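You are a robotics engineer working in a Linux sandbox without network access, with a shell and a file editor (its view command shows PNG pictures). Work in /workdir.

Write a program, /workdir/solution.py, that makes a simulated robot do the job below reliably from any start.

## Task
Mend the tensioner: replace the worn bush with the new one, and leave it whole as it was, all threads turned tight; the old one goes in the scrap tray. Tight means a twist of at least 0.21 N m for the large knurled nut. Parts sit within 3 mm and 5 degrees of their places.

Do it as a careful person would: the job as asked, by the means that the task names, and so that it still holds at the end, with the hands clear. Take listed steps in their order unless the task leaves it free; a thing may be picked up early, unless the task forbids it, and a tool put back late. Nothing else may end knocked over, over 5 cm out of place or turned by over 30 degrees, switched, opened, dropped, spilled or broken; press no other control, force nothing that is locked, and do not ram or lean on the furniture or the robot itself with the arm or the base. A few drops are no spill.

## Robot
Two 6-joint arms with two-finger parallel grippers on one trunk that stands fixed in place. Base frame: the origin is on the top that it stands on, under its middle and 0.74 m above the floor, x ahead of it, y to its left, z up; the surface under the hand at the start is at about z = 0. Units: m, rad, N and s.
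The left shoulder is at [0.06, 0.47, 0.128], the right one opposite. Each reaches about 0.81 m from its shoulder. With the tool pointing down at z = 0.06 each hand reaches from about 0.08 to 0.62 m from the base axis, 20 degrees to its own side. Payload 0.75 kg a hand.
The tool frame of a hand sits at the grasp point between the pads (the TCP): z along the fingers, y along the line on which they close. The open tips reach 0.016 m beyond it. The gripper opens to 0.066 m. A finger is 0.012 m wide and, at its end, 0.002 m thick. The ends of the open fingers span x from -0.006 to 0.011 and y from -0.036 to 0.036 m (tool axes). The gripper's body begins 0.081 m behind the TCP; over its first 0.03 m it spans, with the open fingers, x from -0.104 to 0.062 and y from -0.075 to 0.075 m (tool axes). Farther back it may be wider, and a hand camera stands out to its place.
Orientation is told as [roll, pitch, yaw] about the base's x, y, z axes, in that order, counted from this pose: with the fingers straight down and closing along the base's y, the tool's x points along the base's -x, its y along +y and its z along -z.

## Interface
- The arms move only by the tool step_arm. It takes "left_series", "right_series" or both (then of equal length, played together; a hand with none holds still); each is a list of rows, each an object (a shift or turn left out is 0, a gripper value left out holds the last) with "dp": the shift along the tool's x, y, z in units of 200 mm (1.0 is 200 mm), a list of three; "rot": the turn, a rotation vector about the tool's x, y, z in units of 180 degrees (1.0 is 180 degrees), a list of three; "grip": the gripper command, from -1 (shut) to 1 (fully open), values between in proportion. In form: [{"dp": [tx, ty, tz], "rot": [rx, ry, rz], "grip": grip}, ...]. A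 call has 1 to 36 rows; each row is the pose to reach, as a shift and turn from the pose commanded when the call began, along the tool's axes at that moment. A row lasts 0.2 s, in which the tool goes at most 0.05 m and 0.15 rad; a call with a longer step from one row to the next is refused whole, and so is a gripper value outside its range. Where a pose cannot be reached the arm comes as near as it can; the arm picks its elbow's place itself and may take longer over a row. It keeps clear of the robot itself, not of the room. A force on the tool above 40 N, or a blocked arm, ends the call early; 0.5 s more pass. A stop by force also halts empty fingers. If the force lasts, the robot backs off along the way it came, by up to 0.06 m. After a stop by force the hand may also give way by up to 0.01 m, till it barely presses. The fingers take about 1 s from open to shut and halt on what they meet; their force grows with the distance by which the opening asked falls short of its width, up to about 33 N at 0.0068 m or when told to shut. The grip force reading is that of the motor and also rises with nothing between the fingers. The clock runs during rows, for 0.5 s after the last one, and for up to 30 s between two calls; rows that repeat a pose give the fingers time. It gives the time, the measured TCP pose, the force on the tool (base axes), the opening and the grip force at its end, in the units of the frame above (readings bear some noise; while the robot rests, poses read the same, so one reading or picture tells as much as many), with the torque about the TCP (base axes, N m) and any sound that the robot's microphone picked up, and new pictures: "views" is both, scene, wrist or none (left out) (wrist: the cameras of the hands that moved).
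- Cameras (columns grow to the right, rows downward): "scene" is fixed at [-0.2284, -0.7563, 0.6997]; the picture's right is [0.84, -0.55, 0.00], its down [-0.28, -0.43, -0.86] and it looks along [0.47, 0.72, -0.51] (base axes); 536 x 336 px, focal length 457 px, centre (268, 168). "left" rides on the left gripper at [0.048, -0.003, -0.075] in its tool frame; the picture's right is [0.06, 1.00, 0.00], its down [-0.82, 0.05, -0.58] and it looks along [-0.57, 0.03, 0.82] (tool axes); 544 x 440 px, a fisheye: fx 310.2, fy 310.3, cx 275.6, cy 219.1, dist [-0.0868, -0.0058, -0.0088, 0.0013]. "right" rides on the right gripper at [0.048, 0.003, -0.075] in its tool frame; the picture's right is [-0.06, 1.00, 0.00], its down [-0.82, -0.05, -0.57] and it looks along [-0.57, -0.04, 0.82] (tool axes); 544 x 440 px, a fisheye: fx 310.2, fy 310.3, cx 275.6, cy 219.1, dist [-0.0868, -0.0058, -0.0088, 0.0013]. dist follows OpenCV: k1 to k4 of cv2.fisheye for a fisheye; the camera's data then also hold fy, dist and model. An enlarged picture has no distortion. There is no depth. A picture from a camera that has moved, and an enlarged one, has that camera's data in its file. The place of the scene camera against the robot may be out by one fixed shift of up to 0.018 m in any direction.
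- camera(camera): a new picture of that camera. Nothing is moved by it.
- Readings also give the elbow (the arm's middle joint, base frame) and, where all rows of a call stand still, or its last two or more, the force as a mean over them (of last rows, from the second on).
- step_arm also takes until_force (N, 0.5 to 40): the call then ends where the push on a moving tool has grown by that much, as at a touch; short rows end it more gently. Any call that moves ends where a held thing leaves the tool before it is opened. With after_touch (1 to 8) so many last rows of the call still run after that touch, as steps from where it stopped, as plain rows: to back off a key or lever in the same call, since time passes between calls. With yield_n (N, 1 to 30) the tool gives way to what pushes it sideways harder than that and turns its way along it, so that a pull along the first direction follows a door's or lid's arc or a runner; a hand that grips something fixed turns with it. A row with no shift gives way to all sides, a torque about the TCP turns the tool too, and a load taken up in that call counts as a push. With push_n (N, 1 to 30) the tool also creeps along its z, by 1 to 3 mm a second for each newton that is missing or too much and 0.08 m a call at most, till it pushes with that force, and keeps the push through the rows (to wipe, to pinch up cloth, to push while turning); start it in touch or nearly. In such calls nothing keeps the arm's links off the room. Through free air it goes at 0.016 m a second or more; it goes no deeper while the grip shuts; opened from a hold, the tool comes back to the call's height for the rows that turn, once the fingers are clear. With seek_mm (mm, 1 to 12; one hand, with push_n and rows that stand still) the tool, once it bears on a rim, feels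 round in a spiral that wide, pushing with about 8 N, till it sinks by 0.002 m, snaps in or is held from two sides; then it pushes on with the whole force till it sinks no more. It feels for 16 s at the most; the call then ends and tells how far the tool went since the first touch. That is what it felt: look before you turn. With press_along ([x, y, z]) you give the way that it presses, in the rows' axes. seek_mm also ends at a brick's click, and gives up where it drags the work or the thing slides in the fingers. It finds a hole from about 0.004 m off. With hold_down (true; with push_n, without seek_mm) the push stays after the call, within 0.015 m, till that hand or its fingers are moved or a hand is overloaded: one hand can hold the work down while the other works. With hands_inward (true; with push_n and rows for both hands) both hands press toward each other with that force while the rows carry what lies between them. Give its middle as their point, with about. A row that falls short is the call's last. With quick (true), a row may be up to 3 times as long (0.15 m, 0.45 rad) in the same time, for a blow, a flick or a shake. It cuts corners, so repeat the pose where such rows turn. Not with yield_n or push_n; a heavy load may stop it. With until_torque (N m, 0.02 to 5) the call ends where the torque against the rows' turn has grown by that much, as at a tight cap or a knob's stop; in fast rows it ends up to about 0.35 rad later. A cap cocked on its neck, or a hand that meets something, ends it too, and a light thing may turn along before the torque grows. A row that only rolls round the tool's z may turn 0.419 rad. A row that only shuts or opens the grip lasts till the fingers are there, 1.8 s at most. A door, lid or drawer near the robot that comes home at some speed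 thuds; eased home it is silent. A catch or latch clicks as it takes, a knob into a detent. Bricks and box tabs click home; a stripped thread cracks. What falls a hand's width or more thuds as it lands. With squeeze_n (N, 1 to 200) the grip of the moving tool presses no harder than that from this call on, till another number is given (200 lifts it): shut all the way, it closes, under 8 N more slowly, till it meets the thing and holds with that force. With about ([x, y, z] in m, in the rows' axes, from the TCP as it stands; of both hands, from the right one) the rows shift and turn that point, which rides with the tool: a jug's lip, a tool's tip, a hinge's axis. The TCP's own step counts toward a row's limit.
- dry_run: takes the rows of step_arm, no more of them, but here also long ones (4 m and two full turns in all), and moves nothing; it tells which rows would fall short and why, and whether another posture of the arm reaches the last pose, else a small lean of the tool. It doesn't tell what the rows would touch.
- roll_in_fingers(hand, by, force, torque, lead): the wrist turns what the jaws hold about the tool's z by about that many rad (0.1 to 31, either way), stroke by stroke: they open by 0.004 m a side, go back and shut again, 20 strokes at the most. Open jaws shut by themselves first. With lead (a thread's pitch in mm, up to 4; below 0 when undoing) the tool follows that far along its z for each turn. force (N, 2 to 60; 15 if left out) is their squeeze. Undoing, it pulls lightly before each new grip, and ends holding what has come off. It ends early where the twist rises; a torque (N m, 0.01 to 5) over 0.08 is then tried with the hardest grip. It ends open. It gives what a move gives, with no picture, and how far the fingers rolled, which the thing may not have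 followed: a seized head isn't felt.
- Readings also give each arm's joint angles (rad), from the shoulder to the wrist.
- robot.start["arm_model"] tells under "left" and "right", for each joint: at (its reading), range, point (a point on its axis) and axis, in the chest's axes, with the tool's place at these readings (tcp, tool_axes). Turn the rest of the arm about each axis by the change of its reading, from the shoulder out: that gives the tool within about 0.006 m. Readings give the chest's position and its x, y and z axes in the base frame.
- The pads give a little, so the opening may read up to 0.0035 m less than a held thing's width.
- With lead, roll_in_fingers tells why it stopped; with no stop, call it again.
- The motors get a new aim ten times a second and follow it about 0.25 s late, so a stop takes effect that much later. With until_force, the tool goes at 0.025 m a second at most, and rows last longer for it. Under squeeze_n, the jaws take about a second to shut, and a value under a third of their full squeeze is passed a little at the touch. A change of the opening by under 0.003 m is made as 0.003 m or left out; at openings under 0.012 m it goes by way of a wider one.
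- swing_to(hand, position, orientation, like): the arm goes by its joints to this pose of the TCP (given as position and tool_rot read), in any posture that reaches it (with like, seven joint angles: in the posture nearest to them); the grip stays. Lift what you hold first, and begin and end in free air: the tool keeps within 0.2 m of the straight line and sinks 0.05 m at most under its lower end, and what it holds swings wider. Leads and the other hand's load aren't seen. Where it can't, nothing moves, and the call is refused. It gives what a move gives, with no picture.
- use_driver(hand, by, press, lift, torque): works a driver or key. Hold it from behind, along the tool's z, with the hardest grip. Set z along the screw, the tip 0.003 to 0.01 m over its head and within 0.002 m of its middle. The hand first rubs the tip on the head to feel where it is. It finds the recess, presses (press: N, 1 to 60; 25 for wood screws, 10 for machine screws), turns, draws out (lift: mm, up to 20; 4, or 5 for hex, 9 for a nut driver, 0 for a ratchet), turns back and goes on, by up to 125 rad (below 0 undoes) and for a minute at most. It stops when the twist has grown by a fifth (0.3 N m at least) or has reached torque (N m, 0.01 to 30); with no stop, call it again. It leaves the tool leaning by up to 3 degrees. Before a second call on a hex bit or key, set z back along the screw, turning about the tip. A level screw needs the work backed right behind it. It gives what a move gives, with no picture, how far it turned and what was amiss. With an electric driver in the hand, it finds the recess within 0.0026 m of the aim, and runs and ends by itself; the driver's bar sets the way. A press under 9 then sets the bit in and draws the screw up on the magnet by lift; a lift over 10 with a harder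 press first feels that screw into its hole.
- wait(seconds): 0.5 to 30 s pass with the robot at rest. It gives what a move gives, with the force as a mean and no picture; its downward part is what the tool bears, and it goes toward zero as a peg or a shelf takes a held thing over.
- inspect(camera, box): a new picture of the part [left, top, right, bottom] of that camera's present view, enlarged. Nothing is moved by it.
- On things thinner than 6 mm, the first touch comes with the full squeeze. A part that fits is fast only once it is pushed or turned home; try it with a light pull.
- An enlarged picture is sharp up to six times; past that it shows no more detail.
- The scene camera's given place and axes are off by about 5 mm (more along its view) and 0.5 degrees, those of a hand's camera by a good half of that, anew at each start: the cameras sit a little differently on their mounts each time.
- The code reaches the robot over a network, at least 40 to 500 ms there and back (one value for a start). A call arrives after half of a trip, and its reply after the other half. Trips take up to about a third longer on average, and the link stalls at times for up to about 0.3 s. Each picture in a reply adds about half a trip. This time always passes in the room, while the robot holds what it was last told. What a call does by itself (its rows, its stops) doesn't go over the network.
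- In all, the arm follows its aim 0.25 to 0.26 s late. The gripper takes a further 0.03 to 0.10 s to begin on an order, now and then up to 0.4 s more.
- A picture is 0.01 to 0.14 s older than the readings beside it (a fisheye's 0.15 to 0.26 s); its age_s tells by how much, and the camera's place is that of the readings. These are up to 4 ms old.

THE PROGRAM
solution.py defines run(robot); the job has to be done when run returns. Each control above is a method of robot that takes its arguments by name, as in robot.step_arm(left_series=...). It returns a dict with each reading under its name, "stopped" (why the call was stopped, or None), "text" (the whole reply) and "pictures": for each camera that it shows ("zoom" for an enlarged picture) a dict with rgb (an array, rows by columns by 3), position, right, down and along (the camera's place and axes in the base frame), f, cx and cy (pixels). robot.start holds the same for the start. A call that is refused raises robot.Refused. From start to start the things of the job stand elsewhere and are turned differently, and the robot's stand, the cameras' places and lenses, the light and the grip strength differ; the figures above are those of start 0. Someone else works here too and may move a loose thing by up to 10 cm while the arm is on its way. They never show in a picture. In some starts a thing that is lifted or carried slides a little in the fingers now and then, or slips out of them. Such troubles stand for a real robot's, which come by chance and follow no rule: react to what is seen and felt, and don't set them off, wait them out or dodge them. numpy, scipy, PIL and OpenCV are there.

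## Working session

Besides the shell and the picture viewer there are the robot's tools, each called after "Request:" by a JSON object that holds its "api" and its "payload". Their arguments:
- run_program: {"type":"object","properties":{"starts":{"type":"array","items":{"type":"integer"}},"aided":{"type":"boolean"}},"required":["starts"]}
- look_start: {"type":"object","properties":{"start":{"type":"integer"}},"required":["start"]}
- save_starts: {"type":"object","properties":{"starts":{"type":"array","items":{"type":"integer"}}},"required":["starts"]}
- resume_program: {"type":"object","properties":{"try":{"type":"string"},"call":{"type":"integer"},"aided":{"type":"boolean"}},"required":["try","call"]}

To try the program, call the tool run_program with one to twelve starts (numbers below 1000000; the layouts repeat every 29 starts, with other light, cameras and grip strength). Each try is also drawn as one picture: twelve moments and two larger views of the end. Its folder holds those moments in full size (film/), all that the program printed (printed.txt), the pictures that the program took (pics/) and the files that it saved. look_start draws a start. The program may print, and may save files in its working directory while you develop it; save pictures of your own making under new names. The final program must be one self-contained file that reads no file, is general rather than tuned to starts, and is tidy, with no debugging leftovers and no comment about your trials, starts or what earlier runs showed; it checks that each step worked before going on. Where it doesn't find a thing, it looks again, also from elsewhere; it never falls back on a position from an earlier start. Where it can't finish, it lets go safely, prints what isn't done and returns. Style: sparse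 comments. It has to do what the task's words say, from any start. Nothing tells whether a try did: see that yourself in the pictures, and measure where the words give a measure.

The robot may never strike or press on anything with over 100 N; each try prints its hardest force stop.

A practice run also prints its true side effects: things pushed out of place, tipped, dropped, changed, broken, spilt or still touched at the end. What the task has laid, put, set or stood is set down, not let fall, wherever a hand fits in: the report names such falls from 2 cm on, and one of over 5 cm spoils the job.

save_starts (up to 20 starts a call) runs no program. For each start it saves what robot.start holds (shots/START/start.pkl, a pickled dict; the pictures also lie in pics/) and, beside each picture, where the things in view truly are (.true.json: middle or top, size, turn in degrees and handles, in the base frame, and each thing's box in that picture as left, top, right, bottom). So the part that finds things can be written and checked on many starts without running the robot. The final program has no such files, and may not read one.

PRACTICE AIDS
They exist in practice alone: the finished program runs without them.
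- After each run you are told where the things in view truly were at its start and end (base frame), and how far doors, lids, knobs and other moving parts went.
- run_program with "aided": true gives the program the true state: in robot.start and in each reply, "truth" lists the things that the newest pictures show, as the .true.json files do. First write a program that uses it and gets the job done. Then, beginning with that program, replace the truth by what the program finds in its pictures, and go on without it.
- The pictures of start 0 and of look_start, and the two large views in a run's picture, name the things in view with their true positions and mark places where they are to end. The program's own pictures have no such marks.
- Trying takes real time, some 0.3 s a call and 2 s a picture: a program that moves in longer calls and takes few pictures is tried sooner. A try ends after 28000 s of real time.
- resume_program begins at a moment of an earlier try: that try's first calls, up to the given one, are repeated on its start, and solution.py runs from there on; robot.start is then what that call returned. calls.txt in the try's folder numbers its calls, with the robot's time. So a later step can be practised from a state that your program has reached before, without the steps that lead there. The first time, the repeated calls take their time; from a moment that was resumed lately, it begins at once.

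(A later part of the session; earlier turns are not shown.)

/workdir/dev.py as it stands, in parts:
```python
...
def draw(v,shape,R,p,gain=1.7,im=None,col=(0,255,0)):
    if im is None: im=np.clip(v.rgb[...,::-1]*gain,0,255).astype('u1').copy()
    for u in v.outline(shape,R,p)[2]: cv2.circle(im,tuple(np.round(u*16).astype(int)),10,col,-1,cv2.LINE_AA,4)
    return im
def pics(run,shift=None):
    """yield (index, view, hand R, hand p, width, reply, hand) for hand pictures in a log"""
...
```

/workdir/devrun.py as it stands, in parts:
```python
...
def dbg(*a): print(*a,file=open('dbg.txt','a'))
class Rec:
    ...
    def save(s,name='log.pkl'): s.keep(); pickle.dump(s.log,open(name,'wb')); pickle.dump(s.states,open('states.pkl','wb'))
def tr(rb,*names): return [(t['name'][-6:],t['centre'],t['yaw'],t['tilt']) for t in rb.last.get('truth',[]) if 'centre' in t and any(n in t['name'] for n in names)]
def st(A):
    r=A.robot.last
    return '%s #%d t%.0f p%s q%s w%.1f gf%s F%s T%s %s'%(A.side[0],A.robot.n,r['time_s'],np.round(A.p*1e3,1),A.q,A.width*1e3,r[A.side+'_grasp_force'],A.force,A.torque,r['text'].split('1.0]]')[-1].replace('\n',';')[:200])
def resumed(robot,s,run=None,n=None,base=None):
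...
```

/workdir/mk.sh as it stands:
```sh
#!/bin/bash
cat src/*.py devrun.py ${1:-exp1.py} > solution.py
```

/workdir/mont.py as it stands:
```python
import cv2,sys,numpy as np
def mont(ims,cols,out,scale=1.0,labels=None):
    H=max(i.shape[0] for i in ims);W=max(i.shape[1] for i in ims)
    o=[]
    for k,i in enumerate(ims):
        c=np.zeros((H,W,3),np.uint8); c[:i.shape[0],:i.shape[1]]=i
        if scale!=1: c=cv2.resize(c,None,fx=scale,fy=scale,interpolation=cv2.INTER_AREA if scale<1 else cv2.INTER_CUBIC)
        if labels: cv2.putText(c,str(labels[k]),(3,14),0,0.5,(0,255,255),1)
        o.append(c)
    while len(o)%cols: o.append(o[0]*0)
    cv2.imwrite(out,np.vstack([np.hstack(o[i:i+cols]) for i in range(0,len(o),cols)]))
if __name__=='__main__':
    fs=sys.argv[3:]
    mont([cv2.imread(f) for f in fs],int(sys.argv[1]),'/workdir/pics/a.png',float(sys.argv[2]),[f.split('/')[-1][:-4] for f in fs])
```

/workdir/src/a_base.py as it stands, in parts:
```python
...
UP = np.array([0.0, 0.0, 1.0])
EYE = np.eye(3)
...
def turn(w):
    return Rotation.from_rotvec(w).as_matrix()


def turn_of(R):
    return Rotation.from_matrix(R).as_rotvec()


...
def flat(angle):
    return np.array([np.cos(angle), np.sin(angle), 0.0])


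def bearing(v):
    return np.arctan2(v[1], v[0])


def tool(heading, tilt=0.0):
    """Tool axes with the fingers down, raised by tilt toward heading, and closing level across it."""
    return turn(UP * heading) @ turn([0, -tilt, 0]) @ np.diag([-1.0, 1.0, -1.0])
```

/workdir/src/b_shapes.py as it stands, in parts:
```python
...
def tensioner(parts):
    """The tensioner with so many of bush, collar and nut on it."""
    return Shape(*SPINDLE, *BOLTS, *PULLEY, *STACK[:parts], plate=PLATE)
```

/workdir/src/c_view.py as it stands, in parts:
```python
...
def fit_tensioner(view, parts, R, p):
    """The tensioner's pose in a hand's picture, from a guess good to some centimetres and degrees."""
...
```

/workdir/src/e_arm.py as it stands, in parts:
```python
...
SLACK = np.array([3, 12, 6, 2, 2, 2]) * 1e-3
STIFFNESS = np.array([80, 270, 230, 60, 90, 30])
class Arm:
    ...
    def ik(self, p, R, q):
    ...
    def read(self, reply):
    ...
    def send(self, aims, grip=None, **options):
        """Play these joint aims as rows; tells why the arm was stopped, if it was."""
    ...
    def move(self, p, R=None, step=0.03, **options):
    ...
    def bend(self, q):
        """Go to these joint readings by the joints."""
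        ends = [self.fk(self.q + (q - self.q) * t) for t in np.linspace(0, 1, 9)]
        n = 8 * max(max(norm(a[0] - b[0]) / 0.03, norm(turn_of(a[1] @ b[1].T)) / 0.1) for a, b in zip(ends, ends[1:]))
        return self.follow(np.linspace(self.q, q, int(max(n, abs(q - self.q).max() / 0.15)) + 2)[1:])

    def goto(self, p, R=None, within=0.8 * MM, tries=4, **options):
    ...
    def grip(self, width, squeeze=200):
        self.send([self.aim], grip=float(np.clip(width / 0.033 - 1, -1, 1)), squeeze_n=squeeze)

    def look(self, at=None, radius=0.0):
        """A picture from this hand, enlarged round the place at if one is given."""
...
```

```bash
cd /workdir
cat > exp1.py <<'E'
def run(robot):
  rb,L,Rt=resumed(robot,14)
  try:
    c=np.array([0.26,0.09,0]); site=rb.extra; site.update({'left':(EYE,c),'right':(EYE,c)})
    def see(A,parts):
        v=A.look(); R,p,sc=fit_tensioner(v,parts,*site[A.side]); site[A.side]=(R,p)
        dbg('see',A.side,rb.n,np.degrees(turn_of(R)),(p+R[:,2]*0.05-c-UP*0.05)*1e3,round(sc,2)); assert sc>0.33
    def at(A,x,Rw,**k):
        R,p=site[A.side]; ok=A.goto(p+R@x,R@Rw,**k); dbg('at',ok,(A.p-p-R@x)*1e3,np.degrees(turn_of(A.R@(R@Rw).T)),st(A)); assert ok
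    TIP=np.array([0.0033,0,0.016])
    az=bearing(c-Rt.shoulder); back=-flat(az)
    TR=tool(az,np.radians(72)); xr=UP*0.0425-TR@TIP-back*0.003
    TL=tool(az); xl=UP*0.0512-TL@TIP
    L.goto(c+[0,0.03,0.15],L.R,tries=1); L.grip(0.046)
    q=L.ik(c+xl+[0,0.03,0.07],TL,np.r_[L.q[:5],2.3]); dbg(q); L.bend(q); dbg(st(L)); see(L,1)
    Rt.goto(c+back*0.2+UP*0.2,tool(az),tries=1)
    q=Rt.ik(c+xr+back*0.08+UP*0.08,TR,np.array([az,0.3,1.9,0,-0.6,0])); dbg(q); Rt.bend(q); dbg(st(Rt))
    see(Rt,1); at(Rt,xr+back*0.06+UP*0.04,TR,tries=2); see(Rt,1)
    at(Rt,xr+back*0.035+UP*0.008,TR); see(Rt,1)
    at(Rt,xr+back*0.03,TR); at(Rt,xr,TR,step=0.01,tries=2); see(Rt,1); Rt.grip(0); dbg(st(Rt)); Rt.look()
    at(L,xl+[0,0,0.04],TL); see(L,1); at(L,xl+[0,0,0.015],TL); see(L,1)
    at(L,xl+[0,0,0.004],TL);at(L,xl,TL,tries=2); see(L,1); L.grip(0); dbg(st(L))
    Rt.look(Rt.p+UP*0.01,0.035); rb.camera(camera='scene')
    up=site['left'][0][:,2]; p0=L.p.copy(); R0=L.R.copy(); pr=Rt.p.copy(); Rr=Rt.R.copy()
    Rt.move(pr,Rr,free=False,push=-site['right'][0][:,2]*15); dbg(st(Rt))
    dbg('READY',rb.n)
    F=12
    for i in range(20):
        h=(L.p-p0)@up
        s=L.move(p0+up*(h+0.003),R0,free=False,push=up*F); Rt.read(rb.last); dbg(F,st(L),np.degrees(turn_of(L.R@R0.T))); dbg('     ',Rt.p*1e3,Rt.force)
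        Rt.look(Rt.p+UP*0.02,0.04); dbg('     ',tr(rb,'worn','pulley'))
        if s or L.width<0.029: break
        if (L.p-p0)@up-h<0.002: F=min(F+4,44)
        if (L.p-p0)@up>0.03: break
    Rt.look(); L.look(); rb.camera(camera='scene')
  finally: rb.save()
E
./mk.sh
```

```text
(no output)
```

Request:
{"api": "resume_program", "payload": {"try": "runs/010_start14", "call": 124, "aided": true}}

```text
start 14: the program ran to its end; ended at 206 s after 78 calls; force stops 0; side effects: jockey wheel is still touched; jockey worn is still touched; picture: runs/019_start14/film.png
truly, at the start (base frame, m): jockey pulley middle [0.26, 0.09, 0.037], turned -90.0 degrees; new bush middle [0.161, 0.098, 0.017], turned 56.0 degrees; steel end collar middle [0.26, 0.09, 0.065], turned -90.0 degrees; large knurled nut middle [0.26, 0.09, 0.077], turned -90.0 degrees; worn bush middle [0.26, 0.09, 0.043], turned -90.0 degrees; scrap tray top [0.233, -0.179, 0.004], turned -55.0 degrees; scrap tray middle [0.233, -0.179, 0.015], turned -55.0 degrees; leaflet middle [0.518, 0.124, 0.133], turned -78.0 degrees; axle grease tin middle [0.65, 0.56, 0.035], turned -5.0 degrees
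truly, at the end (base frame, m): jockey pulley middle [0.26, 0.09, 0.037], turned -90.0 degrees; new bush middle [0.161, 0.098, 0.017], turned 56.0 degrees; steel end collar middle [0.203, 0.232, 0.005], turned -90.0 degrees; large knurled nut middle [0.278, 0.216, 0.007], turned 119.0 degrees; worn bush middle [0.26, 0.09, 0.062], turned -89.0 degrees; scrap tray top [0.233, -0.179, 0.004], turned -55.0 degrees; leaflet middle [0.518, 0.124, 0.133], turned -78.0 degrees; scrap tray middle [0.233, -0.179, 0.015], turned -55.0 degrees
```

```bash
cd /workdir; cut -c1-230 runs/019_start14/dbg.txt
```

```text
[1.05 0.18 1.65 0.   1.31 2.27]
l #3 t153 p[260.3 124.1 134.4] q[1.04 0.17 1.66 0.01 1.31 2.27] w47.6 gf0.0 F[-2.6  4.1  0.3] T[-0.21 -0.05  0.02] 
see left 4 [-1.69 -1.07 -1.73] [-0.43 -6.49 -0.4 ] 0.55
[ 1.23  0.17  2.22 -0.   -0.51 -0.  ]
r #6 t161 p[230.7   2.4 129.3] q[ 1.22  0.17  2.23 -0.   -0.51  0.  ] w66.0 gf0.1 F[ 0.2 -0.3  4.7] T[-0.22  0.04  0.03] 
see right 7 [0.46 0.95 2.94] [ 1.56 -2.42 -4.51] 0.49
at True [-1.12  0.8  -1.51] [-0.08 -0.04  0.15] r #9 t163 p[240.6  19.9  84.4] q[ 1.18  0.35  2.17 -0.17 -0.64  0.12] w66.0 gf0.1 F[0.3 1.8 3.6] T[-0.2   0.06  0.01] 
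see right 10 [ 1.02  0.95 -0.67] [ 4.05  0.38 -4.56] 0.43
at True [ 0.39  0.06 -0.96] [-0.17 -0.11  0.02] r #13 t167 p[248.5  47.   52.6] q[ 1.22  0.5   2.07 -0.   -0.68  0.02] w66.0 gf0.1 F[ 3.1  7.1 -6.4] T[-0.12 -0.02  0.05] 
see right 14 [0.61 1.93 0.9 ] [ 3.23 -0.44 -3.08] 0.4
at True [ 1.79 -1.14 -0.87] [-0.17  0.25 -0.27] r #18 t171 p[251.8  49.4  46.7] q[ 1.2   0.51  2.05 -0.08 -0.67  0.09] w66.0 gf0.0 F[-1.7 -4.6  2.2] T[-0.06 -0.03  0.09] 
at True [-0.37 -0.2   0.92] [ 0.01 -0.09  0.1 ] r #19 t173 p[259.3  78.8  48.4] q[ 1.21  0.57  1.92 -0.08 -0.6   0.09] w66.0 gf0.1 F[-2.2 -6.3  2.3] T[ 0.19 -0.13 -0.03] 
see right 20 [-1.92  3.12 -0.85] [ 5.24  6.91 -0.5 ] 0.34
r #21 t175 p[259.6  79.3  48.6] q[ 1.2   0.57  1.92 -0.09 -0.61  0.09] w57.6 gf32.7 F[ -4.  -11.7   5.1] T[ 0.17 -0.12 -0.05] 
at True [ 0.03 -0.06 -0.24] [ 0.   -0.1  -0.02] l #24 t177 p[259.8  88.2 106.5] q[ 1.09  0.28  1.61 -0.    1.21  2.29] w47.6 gf0.1 F[ 5.1 -9.7 -0.8] T[ 0.15  0.03 -0.01] 
see left 25 [-1.76 -1.97 -1.8 ] [-0.34 -6.14 -1.39] 0.53
at True [-0.04 -0.01  1.27] [-0.26 -0.24  0.12] l #26 t178 p[259.7  87.9  82. ] q[ 1.1   0.3   1.67 -0.02  1.12  2.3 ] w47.6 gf0.0 F[ 0.4 -0.5  3.6] T[0.13 0.18 0.02] 
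see left 27 [-1.79 -1.99 -1.81] [-0.89 -5.11 -1.36] 0.53
at True [-0.18 -0.06 -0.54] [-0.18  0.18  0.09] l #28 t180 p[259.4  88.6  69.2] q[ 1.09  0.31  1.69 -0.01  1.09  2.3 ] w47.6 gf0.1 F[-0.4  0.2  3.1] T[ 0.17  0.06 -0.04] 
at True [-0.13 -0.31 -0.48] [ 0.01 -0.18  0.09] l #30 t182 p[259.6  88.2  65.3] q[ 1.1   0.32  1.69 -0.02  1.08  2.3 ] w47.6 gf0.0 F[ 1.1 -2.5 -3.6] T[0.04 0.13 0.06] 
see left 31 [-1.15 -2.05 -1.81] [-1.56 -4.78 -0.93] 0.52
l #32 t183 p[258.4  88.3  65.4] q[ 1.1   0.32  1.69 -0.02  1.08  2.3 ] w31.2 gf32.3 F[ 2.3 -4.1 -0.1] T[ 0.28  0.01 -0.06] 
r #35 t184 p[259.7  79.4  48.3] q[ 1.21  0.57  1.92 -0.08 -0.61  0.08] w57.6 gf32.8 F[ 0.4  1.9 17.4] T[ 0.   -0.02  0.08] 
READY 35
12 l #36 t185 p[258.5  88.1  66.9] q[ 1.1   0.32  1.69 -0.02  1.09  2.3 ] w31.2 gf33.0 F[ -0.3  -0.3 -13.5] T[-0.28 -0.05 -0.01]  [ 0.03  0.01 -0.17]
      [259.33  79.52  48.33] [ 0.3  0.6 18.8]
      [('pulley', [0.26, 0.091, 0.037], -90.0, 0), ('n bush', [0.26, 0.09, 0.044], -90.0, 0)]
16 l #38 t186 p[258.6  88.   68.6] q[ 1.1   0.32  1.69 -0.02  1.1   2.3 ] w31.2 gf33.4 F[  2.6  -4.  -21.1] T[-0.23 -0.06  0.01]  [ 0.18  0.05 -0.03]
      [259.33  79.52  48.33] [ 0.7 -0.3 19.7]
      [('pulley', [0.26, 0.091, 0.037], -90.0, 0), ('n bush', [0.26, 0.09, 0.045], -90.0, 0)]
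20 l #40 t187 p[258.6  88.   69.7] q[ 1.1   0.32  1.68 -0.02  1.1   2.3 ] w31.2 gf32.8 F[  4.8  -7.4 -24.1] T[-0.2  -0.17 -0.01]  [ 0.17  0.05 -0.02]
      [259.33  79.52  48.33] [ 0.2 -0.5 18.7]
      [('pulley', [0.26, 0.091, 0.037], -90.0, 0), ('n bush', [0.26, 0.09, 0.047], -89.0, 0)]
24 l #42 t188 p[258.4  88.   71.1] q[ 1.1   0.32  1.68 -0.02  1.11  2.3 ] w31.2 gf33.1 F[  4.5  -7.7 -24.4] T[-0.17 -0.22 -0.03]  [ 0.25  0.09 -0.21]
      [259.29  79.53  48.33] [ 1.6  0.5 18.2]
      [('pulley', [0.26, 0.091, 0.037], -90.0, 0), ('n bush', [0.26, 0.09, 0.048], -90.0, 0)]
28 l #44 t189 p[258.6  88.   72.5] q[ 1.1   0.32  1.68 -0.02  1.11  2.3 ] w31.2 gf33.2 F[  5.7  -8.9 -24.1] T[-0.13 -0.25 -0.07]  [ 0.37  0.15 -0.16]
      [259.29  79.53  48.33] [ 0.2  0.4 17.5]
      [('pulley', [0.26, 0.091, 0.037], -90.0, 0), ('n bush', [0.26, 0.09, 0.05], -90.0, 0)]
32 l #46 t191 p[258.6  87.5  73.7] q[ 1.1   0.31  1.67 -0.02  1.12  2.3 ] w31.2 gf32.9 F[  4.7  -7.7 -25.8] T[-0.01 -0.17 -0.07]  [ 0.24  0.08 -0.09]
      [259.35  79.45  48.26] [ 0.7 -0.6 17.6]
      [('pulley', [0.26, 0.09, 0.037], -90.0, 0), ('n bush', [0.26, 0.09, 0.05], -89.0, 0)]
36 l #48 t192 p[258.4  87.2  75. ] q[ 1.1   0.31  1.67 -0.02  1.12  2.3 ] w31.2 gf33.0 F[  5.9 -10.9 -28.8] T[-0.07 -0.03 -0.02]  [ 0.34  0.07 -0.16]
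      [259.36  79.47  48.33] [ 0.9 -1.9 19.3]
      [('pulley', [0.26, 0.09, 0.037], -90.0, 0), ('n bush', [0.26, 0.09, 0.052], -89.0, 1)]
40 l #50 t193 p[258.5  87.   77.9] q[ 1.1   0.31  1.66 -0.02  1.13  2.3 ] w31.2 gf32.7 F[  4.6 -10.6 -29.7] T[-0.04 -0.18 -0.06]  [ 0.44  0.13 -0.25]
      [259.35  79.46  48.28] [ 0.3 -0.4 18.2]
      [('pulley', [0.26, 0.09, 0.037], -90.0, 0), ('n bush', [0.26, 0.09, 0.054], -89.0, 1)]
40 l #52 t194 p[258.4  86.9  79.2] q[ 1.1   0.31  1.66 -0.02  1.14  2.3 ] w31.2 gf33.6 F[  6.7 -13.1 -29.6] T[-0.07 -0.13 -0.06]  [ 0.55  0.2  -0.24]
      [259.35  79.46  48.28] [ 1.  -0.2 18.3]
      [('pulley', [0.26, 0.09, 0.037], -90.0, 0), ('n bush', [0.26, 0.09, 0.056], -89.0, 1)]
44 l #54 t195 p[258.4  86.9  79.5] q[ 1.1   0.31  1.66 -0.02  1.14  2.3 ] w31.2 gf33.1 F[  7.  -15.1 -32.3] T[-0.03 -0.06 -0.06]  [ 0.52  0.2  -0.33]
      [259.35  79.46  48.28] [ 1.  -1.2 18.5]
      [('pulley', [0.26, 0.09, 0.037], -90.0, 0), ('n bush', [0.26, 0.09, 0.056], -89.0, 2)]
44 l #56 t196 p[258.6  86.6  79.9] q[ 1.1   0.31  1.66 -0.02  1.14  2.3 ] w31.2 gf32.8 F[  5.7 -11.5 -32.7] T[-0.07 -0.08 -0.08]  [ 0.48  0.18 -0.34]
      [259.35  79.46  48.28] [ 0.7 -0.3 18.4]
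      [('pulley', [0.26, 0.09, 0.037], -90.0, 0), ('n bush', [0.26, 0.09, 0.056], -89.0, 2)]
44 l #58 t197 p[258.6  86.6  80.3] q[ 1.1   0.31  1.66 -0.02  1.14  2.3 ] w31.2 gf33.2 F[  5.9 -11.2 -31.4] T[-0.07  0.   -0.03]  [ 0.47  0.16 -0.34]
      [259.35  79.46  48.28] [ 0.1 -0.2 17.9]
      [('pulley', [0.26, 0.09, 0.037], -90.0, 0), ('n bush', [0.26, 0.09, 0.057], -89.0, 2)]
44 l #60 t198 p[258.5  86.8  81. ] q[ 1.1   0.31  1.66 -0.02  1.14  2.3 ] w31.2 gf32.7 F[  7.3 -13.4 -31.8] T[-0.09 -0.09 -0.02]  [ 0.48  0.16 -0.34]
      [259.35  79.46  48.28] [ 1.  -0.9 17.9]
      [('pulley', [0.26, 0.09, 0.037], -90.0, 0), ('n bush', [0.26, 0.09, 0.057], -89.0, 2)]
44 l #62 t199 p[258.5  86.6  81.3] q[ 1.1   0.31  1.65 -0.02  1.14  2.3 ] w31.2 gf32.7 F[  5.9 -12.6 -30.7] T[-0.06 -0.04 -0.03]  [ 0.44  0.14 -0.34]
      [259.35  79.46  48.28] [ 0.4  0.  19.6]
      [('pulley', [0.26, 0.09, 0.037], -90.0, 0), ('n bush', [0.26, 0.09, 0.058], -89.0, 2)]
44 l #64 t200 p[258.4  86.9  81.9] q[ 1.1   0.31  1.65 -0.02  1.14  2.3 ] w31.2 gf32.7 F[  6.4 -12.7 -30.7] T[-0.03 -0.01  0.  ]  [ 0.45  0.15 -0.34]
      [259.35  79.46  48.28] [ 0.3  0.1 18.3]
      [('pulley', [0.26, 0.09, 0.037], -90.0, 0), ('n bush', [0.26, 0.09, 0.058], -89.0, 2)]
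44 l #66 t201 p[258.6  86.7  82.5] q[ 1.1   0.31  1.65 -0.02  1.15  2.3 ] w31.2 gf33.2 F[  7.9 -14.7 -30.8] T[-0.05 -0.03 -0.03]  [ 0.48  0.12 -0.35]
      [259.35  79.46  48.28] [ 1.  -0.5 18.4]
      [('pulley', [0.26, 0.09, 0.037], -90.0, 0), ('n bush', [0.26, 0.09, 0.059], -89.0, 2)]
44 l #68 t202 p[258.5  86.7  83.2] q[ 1.1   0.31  1.65 -0.02  1.15  2.29] w31.2 gf33.6 F[  7.3 -15.2 -30. ] T[-0.02 -0.06 -0.04]  [ 0.39  0.09 -0.37]
      [259.35  79.46  48.28] [ 1.1  0.1 17.8]
      [('pulley', [0.26, 0.09, 0.037], -90.0, 0), ('n bush', [0.26, 0.09, 0.059], -89.0, 2)]
44 l #70 t204 p[258.6  86.7  83.9] q[ 1.1   0.31  1.65 -0.02  1.15  2.29] w31.2 gf33.0 F[  6.5 -12.  -31.8] T[-0.07 -0.09 -0.01]  [ 0.44  0.1  -0.37]
      [259.48  79.37  48.19] [ 1.4 -0.6 17.8]
      [('pulley', [0.26, 0.09, 0.037], -90.0, 0), ('n bush', [0.26, 0.09, 0.06], -89.0, 2)]
44 l #72 t205 p[258.6  86.6  84.9] q[ 1.1   0.3   1.65 -0.02  1.15  2.29] w31.2 gf32.8 F[  7.5 -14.1 -28.2] T[-0.01 -0.01 -0.03]  [ 0.46  0.1  -0.37]
      [259.48  79.38  48.19] [ 0.3  0.5 17.7]
      [('pulley', [0.26, 0.09, 0.037], -90.0, 0), ('n bush', [0.26, 0.09, 0.061], -89.0, 2)]
44 l #74 t206 p[258.7  86.4  85.6] q[ 1.1   0.3   1.65 -0.02  1.15  2.29] w31.2 gf32.7 F[  7.3 -15.1 -28.3] T[-0.06 -0.06 -0.03]  [ 0.39  0.07 -0.37]
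      [259.48  79.38  48.19] [ 0.8 -0.7 18.5]
      [('pulley', [0.26, 0.09, 0.037], -90.0, 0), ('n bush', [0.26, 0.09, 0.062], -89.0, 2)]
```

```bash
cd /workdir; cat > exp1.py <<'E'
def run(robot):
  rb,L,Rt=resumed(robot,14,'019_start14',35)
  try:
    site=rb.extra
    up=site['left'][0][:,2]; p0=L.p.copy(); R0=L.R.copy()
    F=8; I=np.zeros(6); h=0
    for i in range(24):
        q=L.ik(p0+up*(h+0.002),R0,L.q); way=np.sign(q-L.ik(p0+up*h,R0,L.q))*[0,1,1,0,1,0]
        s=L.send([q+way*SLACK+I+L.J[:3].T@up*F/STIFFNESS]*2); Rt.read(rb.last)
        h0,h=h,(L.p-p0)@up
        I+=1.5*(L.ik(p0+up*h,R0,L.q)-L.q)
        dbg(F,'h%.1f'%(h*1e3),(L.p-p0-up*h)*1e3,L.force,L.torque,np.degrees(turn_of(L.R@R0.T)),I*1e3,L.width)
        Rt.look(Rt.p+UP*0.02,0.04); dbg('     ',tr(rb,'worn','pulley'),Rt.force)
        if s or L.width<0.029: break
        if h-h0<0.002: F=min(F+3,44)
        if h>0.03: break
    Rt.look(); L.look(); rb.camera(camera='scene')
  finally: rb.save()
E
./mk.sh
```

```text
(no output)
```

Request:
{"api": "resume_program", "payload": {"try": "runs/019_start14", "call": 159, "aided": true}}

```text
start 14: the program ran to its end; ended at 199 s after 29 calls; force stops 1, the hardest at 40 N; side effects: jockey wheel is still touched; jockey worn is still touched; picture: runs/020_start14/film.png
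truly, at the start (base frame, m): jockey pulley middle [0.26, 0.09, 0.037], turned -90.0 degrees; new bush middle [0.161, 0.098, 0.017], turned 56.0 degrees; steel end collar middle [0.26, 0.09, 0.065], turned -90.0 degrees; large knurled nut middle [0.26, 0.09, 0.077], turned -90.0 degrees; worn bush middle [0.26, 0.09, 0.043], turned -90.0 degrees; scrap tray top [0.233, -0.179, 0.004], turned -55.0 degrees; scrap tray middle [0.233, -0.179, 0.015], turned -55.0 degrees; leaflet middle [0.518, 0.124, 0.133], turned -78.0 degrees; axle grease tin middle [0.65, 0.56, 0.035], turned -5.0 degrees
truly, at the end (base frame, m): jockey pulley middle [0.26, 0.09, 0.037], turned -90.0 degrees; new bush middle [0.161, 0.098, 0.017], turned 56.0 degrees; steel end collar middle [0.203, 0.232, 0.005], turned -90.0 degrees; large knurled nut middle [0.278, 0.216, 0.007], turned 119.0 degrees; worn bush middle [0.26, 0.09, 0.049], turned -90.0 degrees; scrap tray top [0.233, -0.179, 0.004], turned -55.0 degrees; leaflet middle [0.518, 0.124, 0.133], turned -78.0 degrees; scrap tray middle [0.233, -0.179, 0.015], turned -55.0 degrees
```

```bash
cd /workdir; cut -c1-230 runs/020_start14/dbg.txt
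```

```text
8 h0.4 [-0.18  0.39 -0.01] [  0.    1.2 -11.7] [-0.17 -0.18  0.01] [ 0.07  0.03 -0.  ] [ 0.01  0.77 -1.21  0.08 -1.46  0.02] 0.0312
      [('pulley', [0.26, 0.091, 0.037], -90.0, 0), ('n bush', [0.26, 0.09, 0.043], -90.0, 0)] [ 0.4 -1.1 19.1]
11 h1.6 [ 0.    0.06 -0.  ] [ -0.3   0.7 -12.9] [-0.26 -0.07  0.04] [ 0.11  0.03 -0.25] [-0.02 -0.67  1.1   0.35 -5.21  6.38] 0.0312
      [('pulley', [0.26, 0.091, 0.037], -90.0, 0), ('n bush', [0.26, 0.09, 0.044], -90.0, 0)] [ 1.6  0.5 18. ]
14 h2.4 [ 0.11 -0.03  0.  ] [  0.1   0.5 -19.5] [-0.16 -0.11 -0.03] [0.18 0.07 0.  ] [  0.05  -3.92   6.32   0.8  -12.18   6.37] 0.0312
      [('pulley', [0.26, 0.091, 0.037], -90.0, 0), ('n bush', [0.26, 0.09, 0.045], -90.0, 0)] [ 1.6  0.9 18.2]
17 h2.7 [ 0.14 -0.13  0.01] [ -0.6  -0.7 -21.6] [-0.08 -0.16 -0.09] [0.15 0.06 0.1 ] [ -0.01  -7.18  11.56   1.43 -18.47   3.68] 0.0312
      [('pulley', [0.26, 0.091, 0.037], -90.0, 0), ('n bush', [0.26, 0.09, 0.045], -90.0, 0)] [ 0.7  0.4 17.8]
20 h3.1 [ 0.12 -0.17  0.01] [  4.6 -10.  -17.7] [ 0.36  0.08 -0.05] [0.11 0.05 0.1 ] [ -0.08  -9.98  16.03   1.79 -23.36   1.  ] 0.0312
      [('pulley', [0.26, 0.09, 0.037], -90.0, 0), ('n bush', [0.26, 0.09, 0.046], -90.0, 0)] [ 0.  -2.  19.1]
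23 h3.1 [-0.2  -0.57  0.  ] [  5.4 -10.5 -21.9] [0.26 0.16 0.02] [ 0.09 -0.05 -0.04] [ -2.59 -12.7   20.3    4.18 -26.44  -1.39] 0.0312
      [('pulley', [0.26, 0.09, 0.037], -90.0, 0), ('n bush', [0.26, 0.09, 0.046], -90.0, 0)] [-0.2 -2.  18.2]
26 h3.5 [-0.07 -0.57  0.01] [  5.2  -9.2 -23. ] [ 0.29  0.02 -0.06] [-0.02 -0.11 -0.23] [ -4.72 -13.77  21.92   6.67 -25.22   1.5 ] 0.0312
      [('pulley', [0.26, 0.09, 0.037], -90.0, 0), ('n bush', [0.26, 0.09, 0.046], -90.0, 1)] [-0.1 -1.5 18.9]
29 h3.8 [-0.06 -0.69  0.01] [  6.6 -13.6 -25. ] [ 0.35  0.04 -0.12] [-0.24  0.24 -0.34] [ -1.86 -14.59  23.27  -3.37 -22.61  17.43] 0.0312
      [('pulley', [0.26, 0.09, 0.037], -90.0, 0), ('n bush', [0.26, 0.09, 0.046], -90.0, 1)] [ 0.4 -0.3 17.9]
32 h4.3 [-0.07 -0.58  0.01] [  5.9 -12.4 -26.1] [-0.07  0.05 -0.08] [-0.18  0.01  0.03] [ -1.89 -14.44  22.99  -6.02 -18.51  17.62] 0.0312
      [('pulley', [0.26, 0.09, 0.037], -90.0, 0), ('n bush', [0.26, 0.09, 0.046], -89.0, 1)] [ 0.7 -1.3 18.3]
35 h4.9 [-0.07 -0.68  0.01] [  6.  -11.6 -28. ] [-0.13 -0.03 -0.01] [-0.17  0.03  0.5 ] [ -2.26 -15.01  23.86  -8.19 -15.45   4.94] 0.0312
      [('pulley', [0.26, 0.09, 0.037], -90.0, 0), ('n bush', [0.26, 0.09, 0.047], -89.0, 1)] [ 0.6 -1.2 17.9]
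38 h5.9 [-0.29 -0.92  0.01] [  7.5 -15.8 -30.8] [-0.2   0.02  0.02] [-0.04 -0.28  0.19] [ -7.62 -15.66  24.66  -0.84 -11.57  -8.59] 0.0312
      [('pulley', [0.26, 0.09, 0.037], -90.0, 0), ('n bush', [0.26, 0.09, 0.048], -89.0, 1)] [ 0.2 -0.9 18.4]
41 h7.0 [ 0.17 -0.94  0.03] [  7.2 -18.2 -30.5] [-0.03 -0.17 -0.01] [-0.09  0.01 -0.66] [ -7.64 -18.39  28.97  -3.1  -10.89   9.53] 0.0312
      [('pulley', [0.26, 0.09, 0.037], -90.0, 0), ('n bush', [0.26, 0.09, 0.049], -90.0, 1)] [-0.5 -0.3 18.8]
STOP 25 stopped in row 2 (left hand): the force on the tool passed its limit at 40 N (the readings are from after the stop); the commanded pose is now the measured one
44 h7.2 [ 0.22 -0.81  0.02] [-1.5  2.5 -0.7] [-0.11  0.17  0.05] [-0.15  0.11 -0.48] [ -5.95 -20.54  32.41  -8.64  -9.63  26.16] 0.0312
      [('pulley', [0.26, 0.09, 0.037], -90.0, 0), ('n bush', [0.26, 0.09, 0.049], -90.0, 1)] [ 0.1  0.  -0.4]
```

```bash
cd /workdir; cat > an12.py <<'E'
from dev import *
c=np.array([0.26,0.09,0]); ims=[]
for run in('019_start14','020_start14'):
  for i,v,R,p,w,r,h in pics(run):
    if h=='left' and i>=25:
        Rs,ps,sc=fit_tensioner(v,1,turn(np.radians([-1.8,-2,-1.8])),c+[0,-0.005,0])
        print(run,i,p*1e3,np.degrees(turn_of(Rs)),(ps+Rs[:,2]*0.06-c-UP*.06)*1e3,round(sc,2),'tip in site',(Rs.T@(p+R@[0.0033,0,0.016]-ps))*1e3, np.degrees(turn_of(Rs.T@R@tool(1.228).T)))
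        print([t for t in r['truth'] if 'worn' in t['name']])
        ims.append(cv2.resize(draw(v,tensioner(0),Rs,ps)[40:260,160:380],None,fx=2,fy=2))
cv2.imwrite('pics/a.png',np.vstack([np.hstack(ims[:3]),np.hstack(ims[3:]+[ims[0]*0]*(6-len(ims)))]))
E
python3 an12.py
```

```text
019_start14 25 [260.   88.1 106.3] [-1.77 -1.96 -1.79] [-0.74 -5.96 -1.47] 0.53 tip in site [ 0.96 -0.44 91.83] [0.14 0.74 0.04]
[{'name': 'worn bush', 'centre': [0.26, 0.09, 0.043], 'size': [0.032, 0.032, 0.033], 'yaw': -90.0, 'tilt': 0, 'foot_top_z': [0.026, 0.059]}]
019_start14 27 [259.9  88.   82.1] [-1.81 -1.98 -1.81] [-1.3  -4.93 -1.45] 0.52 tip in site [ 0.88 -0.91 67.58] [-0.14 -0.16  0.18]
[{'name': 'worn bush', 'centre': [0.26, 0.09, 0.043], 'size': [0.032, 0.032, 0.033], 'yaw': -90.0, 'tilt': 0, 'foot_top_z': [0.026, 0.059]}]
019_start14 31 [259.8  88.   65.5] [-1.27 -2.05 -1.87] [-1.96 -4.69 -1.08] 0.52 tip in site [ 0.82 -0.64 50.6 ] [-0.49 -0.05  0.13]
[{'name': 'worn bush', 'centre': [0.26, 0.09, 0.043], 'size': [0.032, 0.032, 0.033], 'yaw': -90.0, 'tilt': 0, 'foot_top_z': [0.026, 0.059]}]
019_start14 77 [258.7  86.3  85.8] [-3.1  -2.11 -2.08] [-1.23 -4.47 -0.25] 0.42 tip in site [-0.26 -3.21 69.95] [ 1.86  0.06 -0.52]
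[{'name': 'worn bush', 'centre': [0.26, 0.09, 0.062], 'size': [0.032, 0.032, 0.033], 'yaw': -89.0, 'tilt': 2, 'foot_top_z': [0.045, 0.079]}]
020_start14 28 [258.5  87.4  72.6] [-2.43 -1.47 -1.91] [-1.28 -4.16 -1.35] 0.44 tip in site [-0.9  -1.94 57.96] [ 0.64 -0.57 -0.96]
[{'name': 'worn bush', 'centre': [0.26, 0.09, 0.049], 'size': [0.032, 0.032, 0.033], 'yaw': -90.0, 'tilt': 1, 'foot_top_z': [0.033, 0.066]}]
```

View /workdir/pics/a.png

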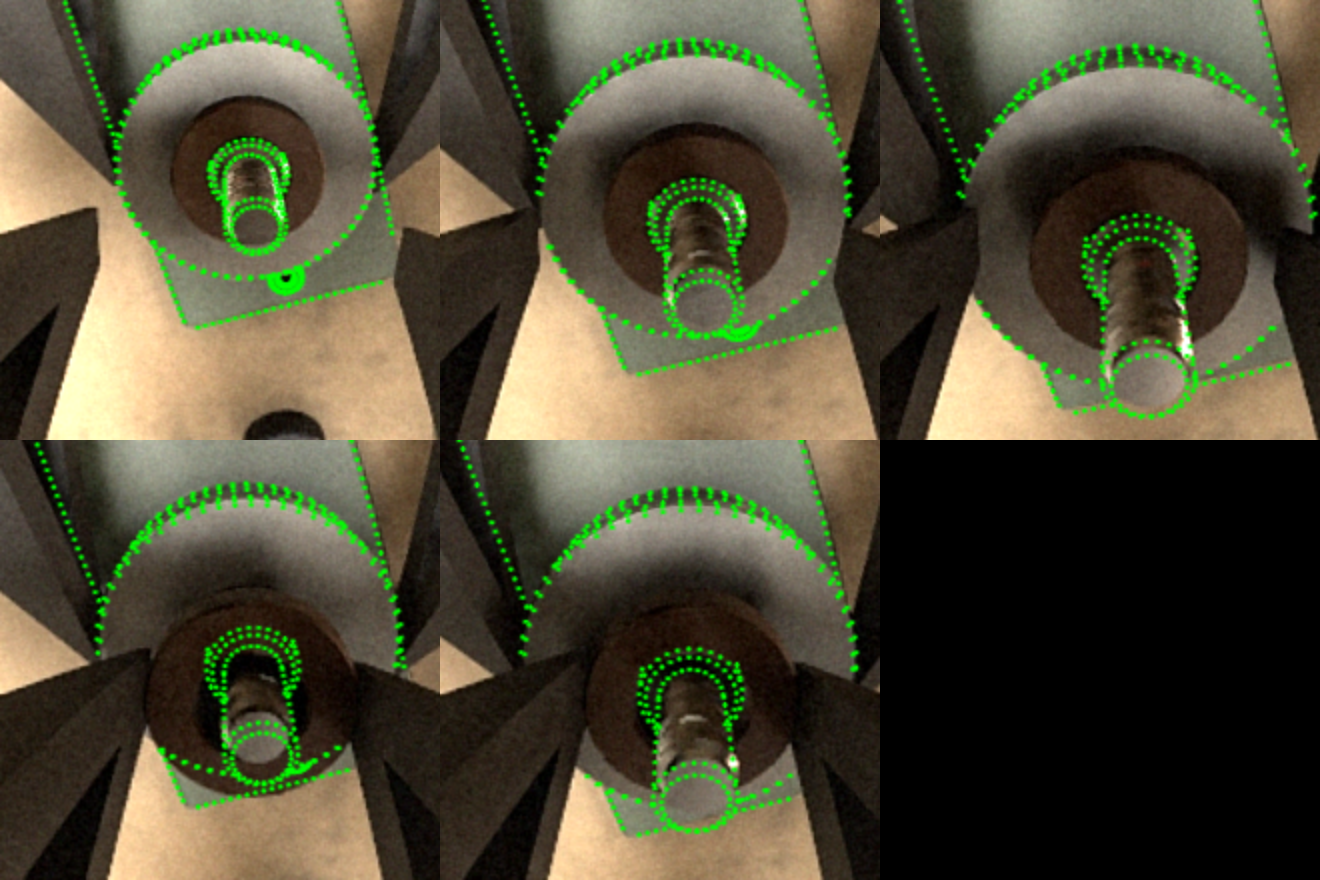

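```bash
cd /workdir; cat > exp1.py <<'E'
def run(robot):
  rb,L,Rt=resumed(robot,14,'019_start14',48)
  try:
    def say(t): dbg(t,'dq',np.round((L.aim-L.q)*1e3,1),'q',np.round((L.q-q0)*1e3,1),L.p*1e3,L.force,L.torque,round(L.width*1e3,1))
    q0=L.q.copy(); say('now'); a0=L.aim.copy()
    L.read(rb.wait(seconds=3)); say('wait')
    for t in(0.2,0.4,0.6,0.8,1): L.send([a0+(q0-a0)*t]*2); say(t)
    L.grip(0.046); say('open'); L.move(L.p+UP*0.02,free=False); say('up'); L.move(L.p-UP*0.01,free=False); say('down')
  finally: rb.save()
E
./mk.sh
```

```text
(no output)
```

Request:
{"api": "resume_program", "payload": {"try": "runs/019_start14", "call": 172, "aided": true}}

```text
start 14: the program ran to its end; ended at 204 s after 9 calls; force stops 0; side effects: jockey wheel is still touched; picture: runs/021_start14/film.png
truly, at the start (base frame, m): jockey pulley middle [0.26, 0.09, 0.037], turned -90.0 degrees; new bush middle [0.161, 0.098, 0.017], turned 56.0 degrees; steel end collar middle [0.26, 0.09, 0.065], turned -90.0 degrees; large knurled nut middle [0.26, 0.09, 0.077], turned -90.0 degrees; worn bush middle [0.26, 0.09, 0.043], turned -90.0 degrees; scrap tray top [0.233, -0.179, 0.004], turned -55.0 degrees; scrap tray middle [0.233, -0.179, 0.015], turned -55.0 degrees; leaflet middle [0.518, 0.124, 0.133], turned -78.0 degrees; axle grease tin middle [0.65, 0.56, 0.035], turned -5.0 degrees
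truly, at the end (base frame, m): jockey pulley middle [0.26, 0.09, 0.037], turned -90.0 degrees; new bush middle [0.161, 0.098, 0.017], turned 56.0 degrees; steel end collar middle [0.203, 0.232, 0.005], turned -90.0 degrees; large knurled nut middle [0.278, 0.216, 0.007], turned 119.0 degrees; worn bush middle [0.26, 0.09, 0.055], turned -89.0 degrees; scrap tray top [0.233, -0.179, 0.004], turned -55.0 degrees; leaflet middle [0.518, 0.124, 0.133], turned -78.0 degrees; scrap tray middle [0.233, -0.179, 0.015], turned -55.0 degrees
```

```bash
cd /workdir; cut -c1-230 runs/021_start14/dbg.txt
```

```text
now dq [  6.1 -78.7 -27.7   4.   -3.7   2.9] q [0. 0. 0. 0. 0. 0.] [258.45  87.26  74.95] [  6.4 -10.9 -27.6] [-0.1  -0.06  0.  ] 31.2
wait dq [  6.  -75.6 -26.3   3.7  -6.4   4.9] q [ 0.1 -3.1 -1.4  0.2  2.7 -2. ] [258.43  87.15  76.68] [  5.9  -9.8 -25.9] [-0.07 -0.02  0.01] 31.2
0.2 dq [  4.8 -59.4 -18.6   2.9  -8.6   4.4] q [ 0.1 -3.6 -3.6  0.2  5.6 -2. ] [258.49  87.03  77.47] [  4.9 -10.  -21.9] [ 0.13  0.05 -0.04] 31.2
0.4 dq [  3.6 -40.  -18.1   1.2  -2.1   3.9] q [-0.  -7.3  1.5  1.2 -0.2 -2.1] [258.23  87.23  77.66] [  4.1  -7.2 -18.6] [-0.12 -0.08 -0.01] 31.2
0.6 dq [  2.4 -22.7 -12.9   0.7  -1.3   1.3] q [-0.  -8.8  1.8  0.8 -0.2 -0.1] [258.28  87.28  78.21] [  1.8  -2.8 -15.1] [ 0.15 -0.06 -0.02] 31.2
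0.8 dq [ 1.2 -7.  -7.4 -0.  -0.5  0.7] q [-0.  -8.8  1.8  0.8 -0.2 -0.1] [258.28  87.28  78.21] [ 0.6 -2.  -7.9] [ 0.19 -0.06 -0.05] 31.2
1 dq [ 1.   8.6 -1.9 -1.1  0.1  0.4] q [-1.  -8.6  1.9  1.1 -0.1 -0.4] [258.6   87.51  78.12] [ 0.  -0.2  0.4] [0.02 0.14 0.01] 31.2
open dq [ 1.   8.7 -1.9 -1.   0.2  0.4] q [-1.  -8.7  1.9  1.  -0.2 -0.4] [258.64  87.48  78.17] [-0.5 -0.5  0.6] [0.09 0.08 0.07] 46.0
up dq [ -0.2 -12.  -10.2  -1.3   6.8   9.3] q [  0.2 -32.9 -29.    4.9  54.1 -13.2] [257.5   87.24  96.98] [ 0.9 -1.7 -5.2] [-0.14 -0.11 -0.05] 46.0
down dq [ 1.3 14.6 -0.1  1.3  2.2  2.5] q [ -1.3 -23.7  -4.9   1.3  20.2 -13.1] [258.17  88.64  86.41] [ 0.3 -0.4  4.1] [0.16 0.17 0.03] 46.0
```

```bash
cd /workdir
cat > exp1.py <<'E'
TW=0.0
def run(robot):
  rb,L,Rt=resumed(robot,14,'019_start14',35)
  try:
    p0=L.p.copy(); R0=L.R.copy(); q6=L.q[5]
    F=8; h=0
    for i in range(24):
        d=L.ik(L.p+UP*0.002,L.R,L.q)-L.q
        q=L.ik(p0+UP*h,R0,L.q); q[3:5]=L.q[3:5]
        a=q+d+np.sign(d)*[0,1,1,0,1,0]*SLACK+np.r_[L.J[:3,:3].T@UP*F,0,0,0]/STIFFNESS
        e=np.eye(6)[5]*TW*(-1)**i
        s=L.send([a,a+e/2,a+e,a+e]); Rt.read(rb.last)
        h0,h=h,(L.p-p0)@UP
        dbg(F,'h%.1f'%(h*1e3),(L.p-p0-UP*h)*1e3,L.force,L.torque,np.degrees(turn_of(L.R@R0.T)),(L.aim-L.q)*1e3,L.width)
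        Rt.look(Rt.p+UP*0.02,0.04); dbg('     ',tr(rb,'worn','pulley'),Rt.force)
        if s or L.width<0.029: break
        if h-h0<0.002: F=min(F+3,32)
        if h>0.03: break
    Rt.look(); L.look(); rb.camera(camera='scene')
  finally: rb.save()
E
./mk.sh
```

```text
(no output)
```

Request:
{"api": "resume_program", "payload": {"try": "runs/019_start14", "call": 159, "aided": true}}

```text
start 14: the program ran to its end; ended at 202 s after 27 calls; force stops 0; side effects: jockey wheel is still touched; jockey worn is still touched; picture: runs/022_start14/film.png
truly, at the start (base frame, m): jockey pulley middle [0.26, 0.09, 0.037], turned -90.0 degrees; new bush middle [0.161, 0.098, 0.017], turned 56.0 degrees; steel end collar middle [0.26, 0.09, 0.065], turned -90.0 degrees; large knurled nut middle [0.26, 0.09, 0.077], turned -90.0 degrees; worn bush middle [0.26, 0.09, 0.043], turned -90.0 degrees; scrap tray top [0.233, -0.179, 0.004], turned -55.0 degrees; scrap tray middle [0.233, -0.179, 0.015], turned -55.0 degrees; leaflet middle [0.518, 0.124, 0.133], turned -78.0 degrees; axle grease tin middle [0.65, 0.56, 0.035], turned -5.0 degrees
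truly, at the end (base frame, m): jockey pulley middle [0.26, 0.09, 0.037], turned -90.0 degrees; new bush middle [0.161, 0.098, 0.017], turned 56.0 degrees; steel end collar middle [0.203, 0.232, 0.005], turned -90.0 degrees; large knurled nut middle [0.278, 0.216, 0.007], turned 119.0 degrees; worn bush middle [0.261, 0.087, 0.087], turned -89.0 degrees; scrap tray top [0.233, -0.179, 0.004], turned -55.0 degrees; leaflet middle [0.518, 0.124, 0.133], turned -78.0 degrees; scrap tray middle [0.233, -0.179, 0.015], turned -55.0 degrees
```

```bash
cd /workdir; cut -c1-230 runs/022_start14/dbg.txt; sed -i 's/^TW=0.0/TW=0.2/' exp1.py; ./mk.sh
```

```text
8 h0.5 [-0.2   0.29  0.  ] [  0.6  -0.6 -11.3] [-0.15 -0.22 -0.08] [ 0.03  0.03 -0.11] [  0.01 -26.18 -18.84  -0.24   5.82   1.9 ] 0.0312
      [('pulley', [0.26, 0.091, 0.037], -90.0, 0), ('n bush', [0.26, 0.09, 0.043], -90.0, 0)] [ 1.5  0.8 19.2]
11 h1.1 [-0.15  0.07  0.  ] [  0.6  -2.3 -13.3] [-0.23 -0.07  0.01] [ 0.04  0.03 -0.11] [ -0.11 -31.55 -21.41   0.02   5.7    1.85] 0.0312
      [('pulley', [0.26, 0.091, 0.037], -90.0, 0), ('n bush', [0.26, 0.09, 0.043], -90.0, 0)] [ 1.1  0.4 18.2]
14 h2.5 [ 0.04 -0.11  0.  ] [  0.6  -0.3 -14.3] [-0.12 -0.13 -0.05] [ 0.08  0.02 -0.12] [ -0.13 -36.39 -22.25   0.56   2.74   1.78] 0.0312
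      [('pulley', [0.26, 0.091, 0.037], -90.0, 0), ('n bush', [0.26, 0.09, 0.045], -90.0, 0)] [ 0.8  0.7 19.1]
17 h5.4 [ 0.13 -0.27  0.  ] [ -0.8   0.4 -20.3] [-0.13 -0.16 -0.02] [ 0.35  0.15 -0.1 ] [ -0.17 -42.54 -17.7   -0.    -8.13   1.77] 0.0312
      [('pulley', [0.26, 0.091, 0.037], -90.0, 0), ('n bush', [0.26, 0.09, 0.048], -90.0, 0)] [ 1.5  1.  17.4]
17 h6.2 [ 0.1  -0.18  0.  ] [  2.8  -6.5 -20.8] [-0.15 -0.15 -0.04] [ 0.31  0.13 -0.1 ] [ -0.14 -44.76 -22.31   0.08   6.75   1.57] 0.0312
      [('pulley', [0.26, 0.091, 0.037], -90.0, 0), ('n bush', [0.26, 0.09, 0.049], -90.0, 0)] [ 1.2 -0.2 17.7]
20 h9.3 [ 0.05 -0.31  0.  ] [  5.2 -11.5 -18.6] [ 0.3   0.12 -0.02] [ 0.49  0.23 -0.09] [ -0.37 -48.83 -18.5   -0.13  -6.24   1.55] 0.0312
      [('pulley', [0.26, 0.091, 0.037], -90.0, 0), ('n bush', [0.26, 0.09, 0.052], -90.0, 0)] [ 0.4 -0.8 18.6]
20 h10.0 [-0.17 -0.19  0.  ] [  4.2  -8.8 -22.6] [-0.16 -0.24 -0.02] [ 0.53  0.34 -0.19] [  0.01 -52.39 -22.01  -1.68   4.2    4.1 ] 0.0312
      [('pulley', [0.26, 0.09, 0.037], -90.0, 0), ('n bush', [0.26, 0.09, 0.052], -90.0, 1)] [ 0.6  0.1 18.7]
23 h12.6 [-0.02 -0.39  0.  ] [  4.8 -10.8 -22.1] [-0.11 -0.1  -0.04] [ 0.61  0.39 -0.17] [  0.18 -56.32 -19.96  -0.16  -2.16   4.18] 0.0312
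      [('pulley', [0.26, 0.09, 0.037], -90.0, 0), ('n bush', [0.26, 0.09, 0.055], -90.0, 1)] [ 0.9  1.  18.7]
23 h13.0 [-0.11 -0.42  0.  ] [  5.4 -11.9 -22.8] [-0.19 -0.07  0.  ] [ 0.57  0.37 -0.17] [ -0.   -58.64 -24.32  -0.03   7.61   3.96] 0.0312
      [('pulley', [0.26, 0.09, 0.037], -90.0, 0), ('n bush', [0.26, 0.09, 0.056], -90.0, 1)] [ 0.3 -0.2 18.4]
26 h16.2 [ 0.   -0.56  0.  ] [  7.4 -16.3 -21.3] [ 0.34  0.01 -0.04] [ 0.74  0.42 -0.21] [ -0.23 -62.31 -19.75   0.65  -5.89   4.41] 0.0312
      [('pulley', [0.26, 0.09, 0.037], -90.0, 0), ('n bush', [0.26, 0.09, 0.059], -90.0, 1)] [ 0.4  0.  18.2]
26 h16.6 [-0.08 -0.66  0.  ] [  7.  -12.7 -23.7] [-0.11 -0.17  0.  ] [ 0.7   0.41 -0.22] [ -0.39 -65.56 -24.98  -0.2    7.64   4.16] 0.0312
      [('pulley', [0.26, 0.09, 0.037], -90.0, 0), ('n bush', [0.26, 0.09, 0.059], -90.0, 1)] [ 0.6 -0.5 19.1]
29 h44.5 [ 0.16 -4.18  0.  ] [-3.7  3.3 -7.2] [-0.05  0.01  0.  ] [-1.95 -0.72 -0.32] [ -2.02 -18.69 -10.34  -3.8  -13.17   5.95] 0.0312
      [('pulley', [0.26, 0.09, 0.037], -90.0, 0), ('n bush', [0.261, 0.087, 0.087], -89.0, 3)] [ 0.8  1.  18. ]
```

Request:
{"api": "resume_program", "payload": {"try": "runs/019_start14", "call": 159, "aided": true}}

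```text
start 14: the program crashed; ended at 186 s after 3 calls; force stops 0; side effects: jockey wheel is still touched; jockey worn is still touched; picture: runs/023_start14/film.png
truly, at the start (base frame, m): jockey pulley middle [0.26, 0.09, 0.037], turned -90.0 degrees; new bush middle [0.161, 0.098, 0.017], turned 56.0 degrees; steel end collar middle [0.26, 0.09, 0.065], turned -90.0 degrees; large knurled nut middle [0.26, 0.09, 0.077], turned -90.0 degrees; worn bush middle [0.26, 0.09, 0.043], turned -90.0 degrees; scrap tray top [0.233, -0.179, 0.004], turned -55.0 degrees; scrap tray middle [0.233, -0.179, 0.015], turned -55.0 degrees; leaflet middle [0.518, 0.124, 0.133], turned -78.0 degrees; axle grease tin middle [0.65, 0.56, 0.035], turned -5.0 degrees
truly, at the end (base frame, m): jockey pulley middle [0.26, 0.091, 0.037], turned -90.0 degrees; new bush middle [0.161, 0.098, 0.017], turned 56.0 degrees; steel end collar middle [0.203, 0.232, 0.005], turned -90.0 degrees; large knurled nut middle [0.278, 0.216, 0.007], turned 119.0 degrees; worn bush middle [0.26, 0.09, 0.044], turned -79.0 degrees; scrap tray top [0.233, -0.179, 0.004], turned -55.0 degrees; leaflet middle [0.518, 0.124, 0.133], turned -78.0 degrees; scrap tray middle [0.233, -0.179, 0.015], turned -55.0 degrees
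Traceback (most recent call last):
  File "solution.py", line 497, in run
    s=L.send([a,a+e/2,a+e,a+e]); Rt.read(rb.last)
  File "solution.py", line 392, in send
    reply = self.robot.step_arm(**{self.side + '_series': rows}, **options)
  File "solution.py", line 467, in f
    s.keep(); r=getattr(s.r,n)(**k); s.log.append((n,k,r)); s.last.update(r); s.n+=1
                ~~~~~~~~~~~~~~^^^^^
Refused: row 1 steps farther than a row can; nothing moved
```

```bash
cd /workdir; cut -c1-230 runs/023_start14/dbg.txt
```

```text
8 h1.3 [-0.33  0.12  0.  ] [-0.4  0.8 -8.9] [-0.15 -0.1  -0.16] [-0.24  0.36 10.13] [ -0.63 -26.62 -15.32   0.24   0.7   22.21] 0.0312
      [('pulley', [0.26, 0.091, 0.037], -90.0, 0), ('n bush', [0.26, 0.09, 0.044], -80.0, 0)] [ 1.5  0.5 19.4]
```

```bash
cd /workdir; sed -i 's/s=L.send(\[a,a+e\/2,a+e,a+e\])/s=L.send(list(np.linspace(L.aim,a+e,6)[1:]))/; s/^TW=0.2/TW=0.25/; s/if h-h0<0.002/if h-h0<0.003/; s/min(F+3,32)/min(F+2,32)/' exp1.py; ./mk.sh
```

```text
(no output)
```

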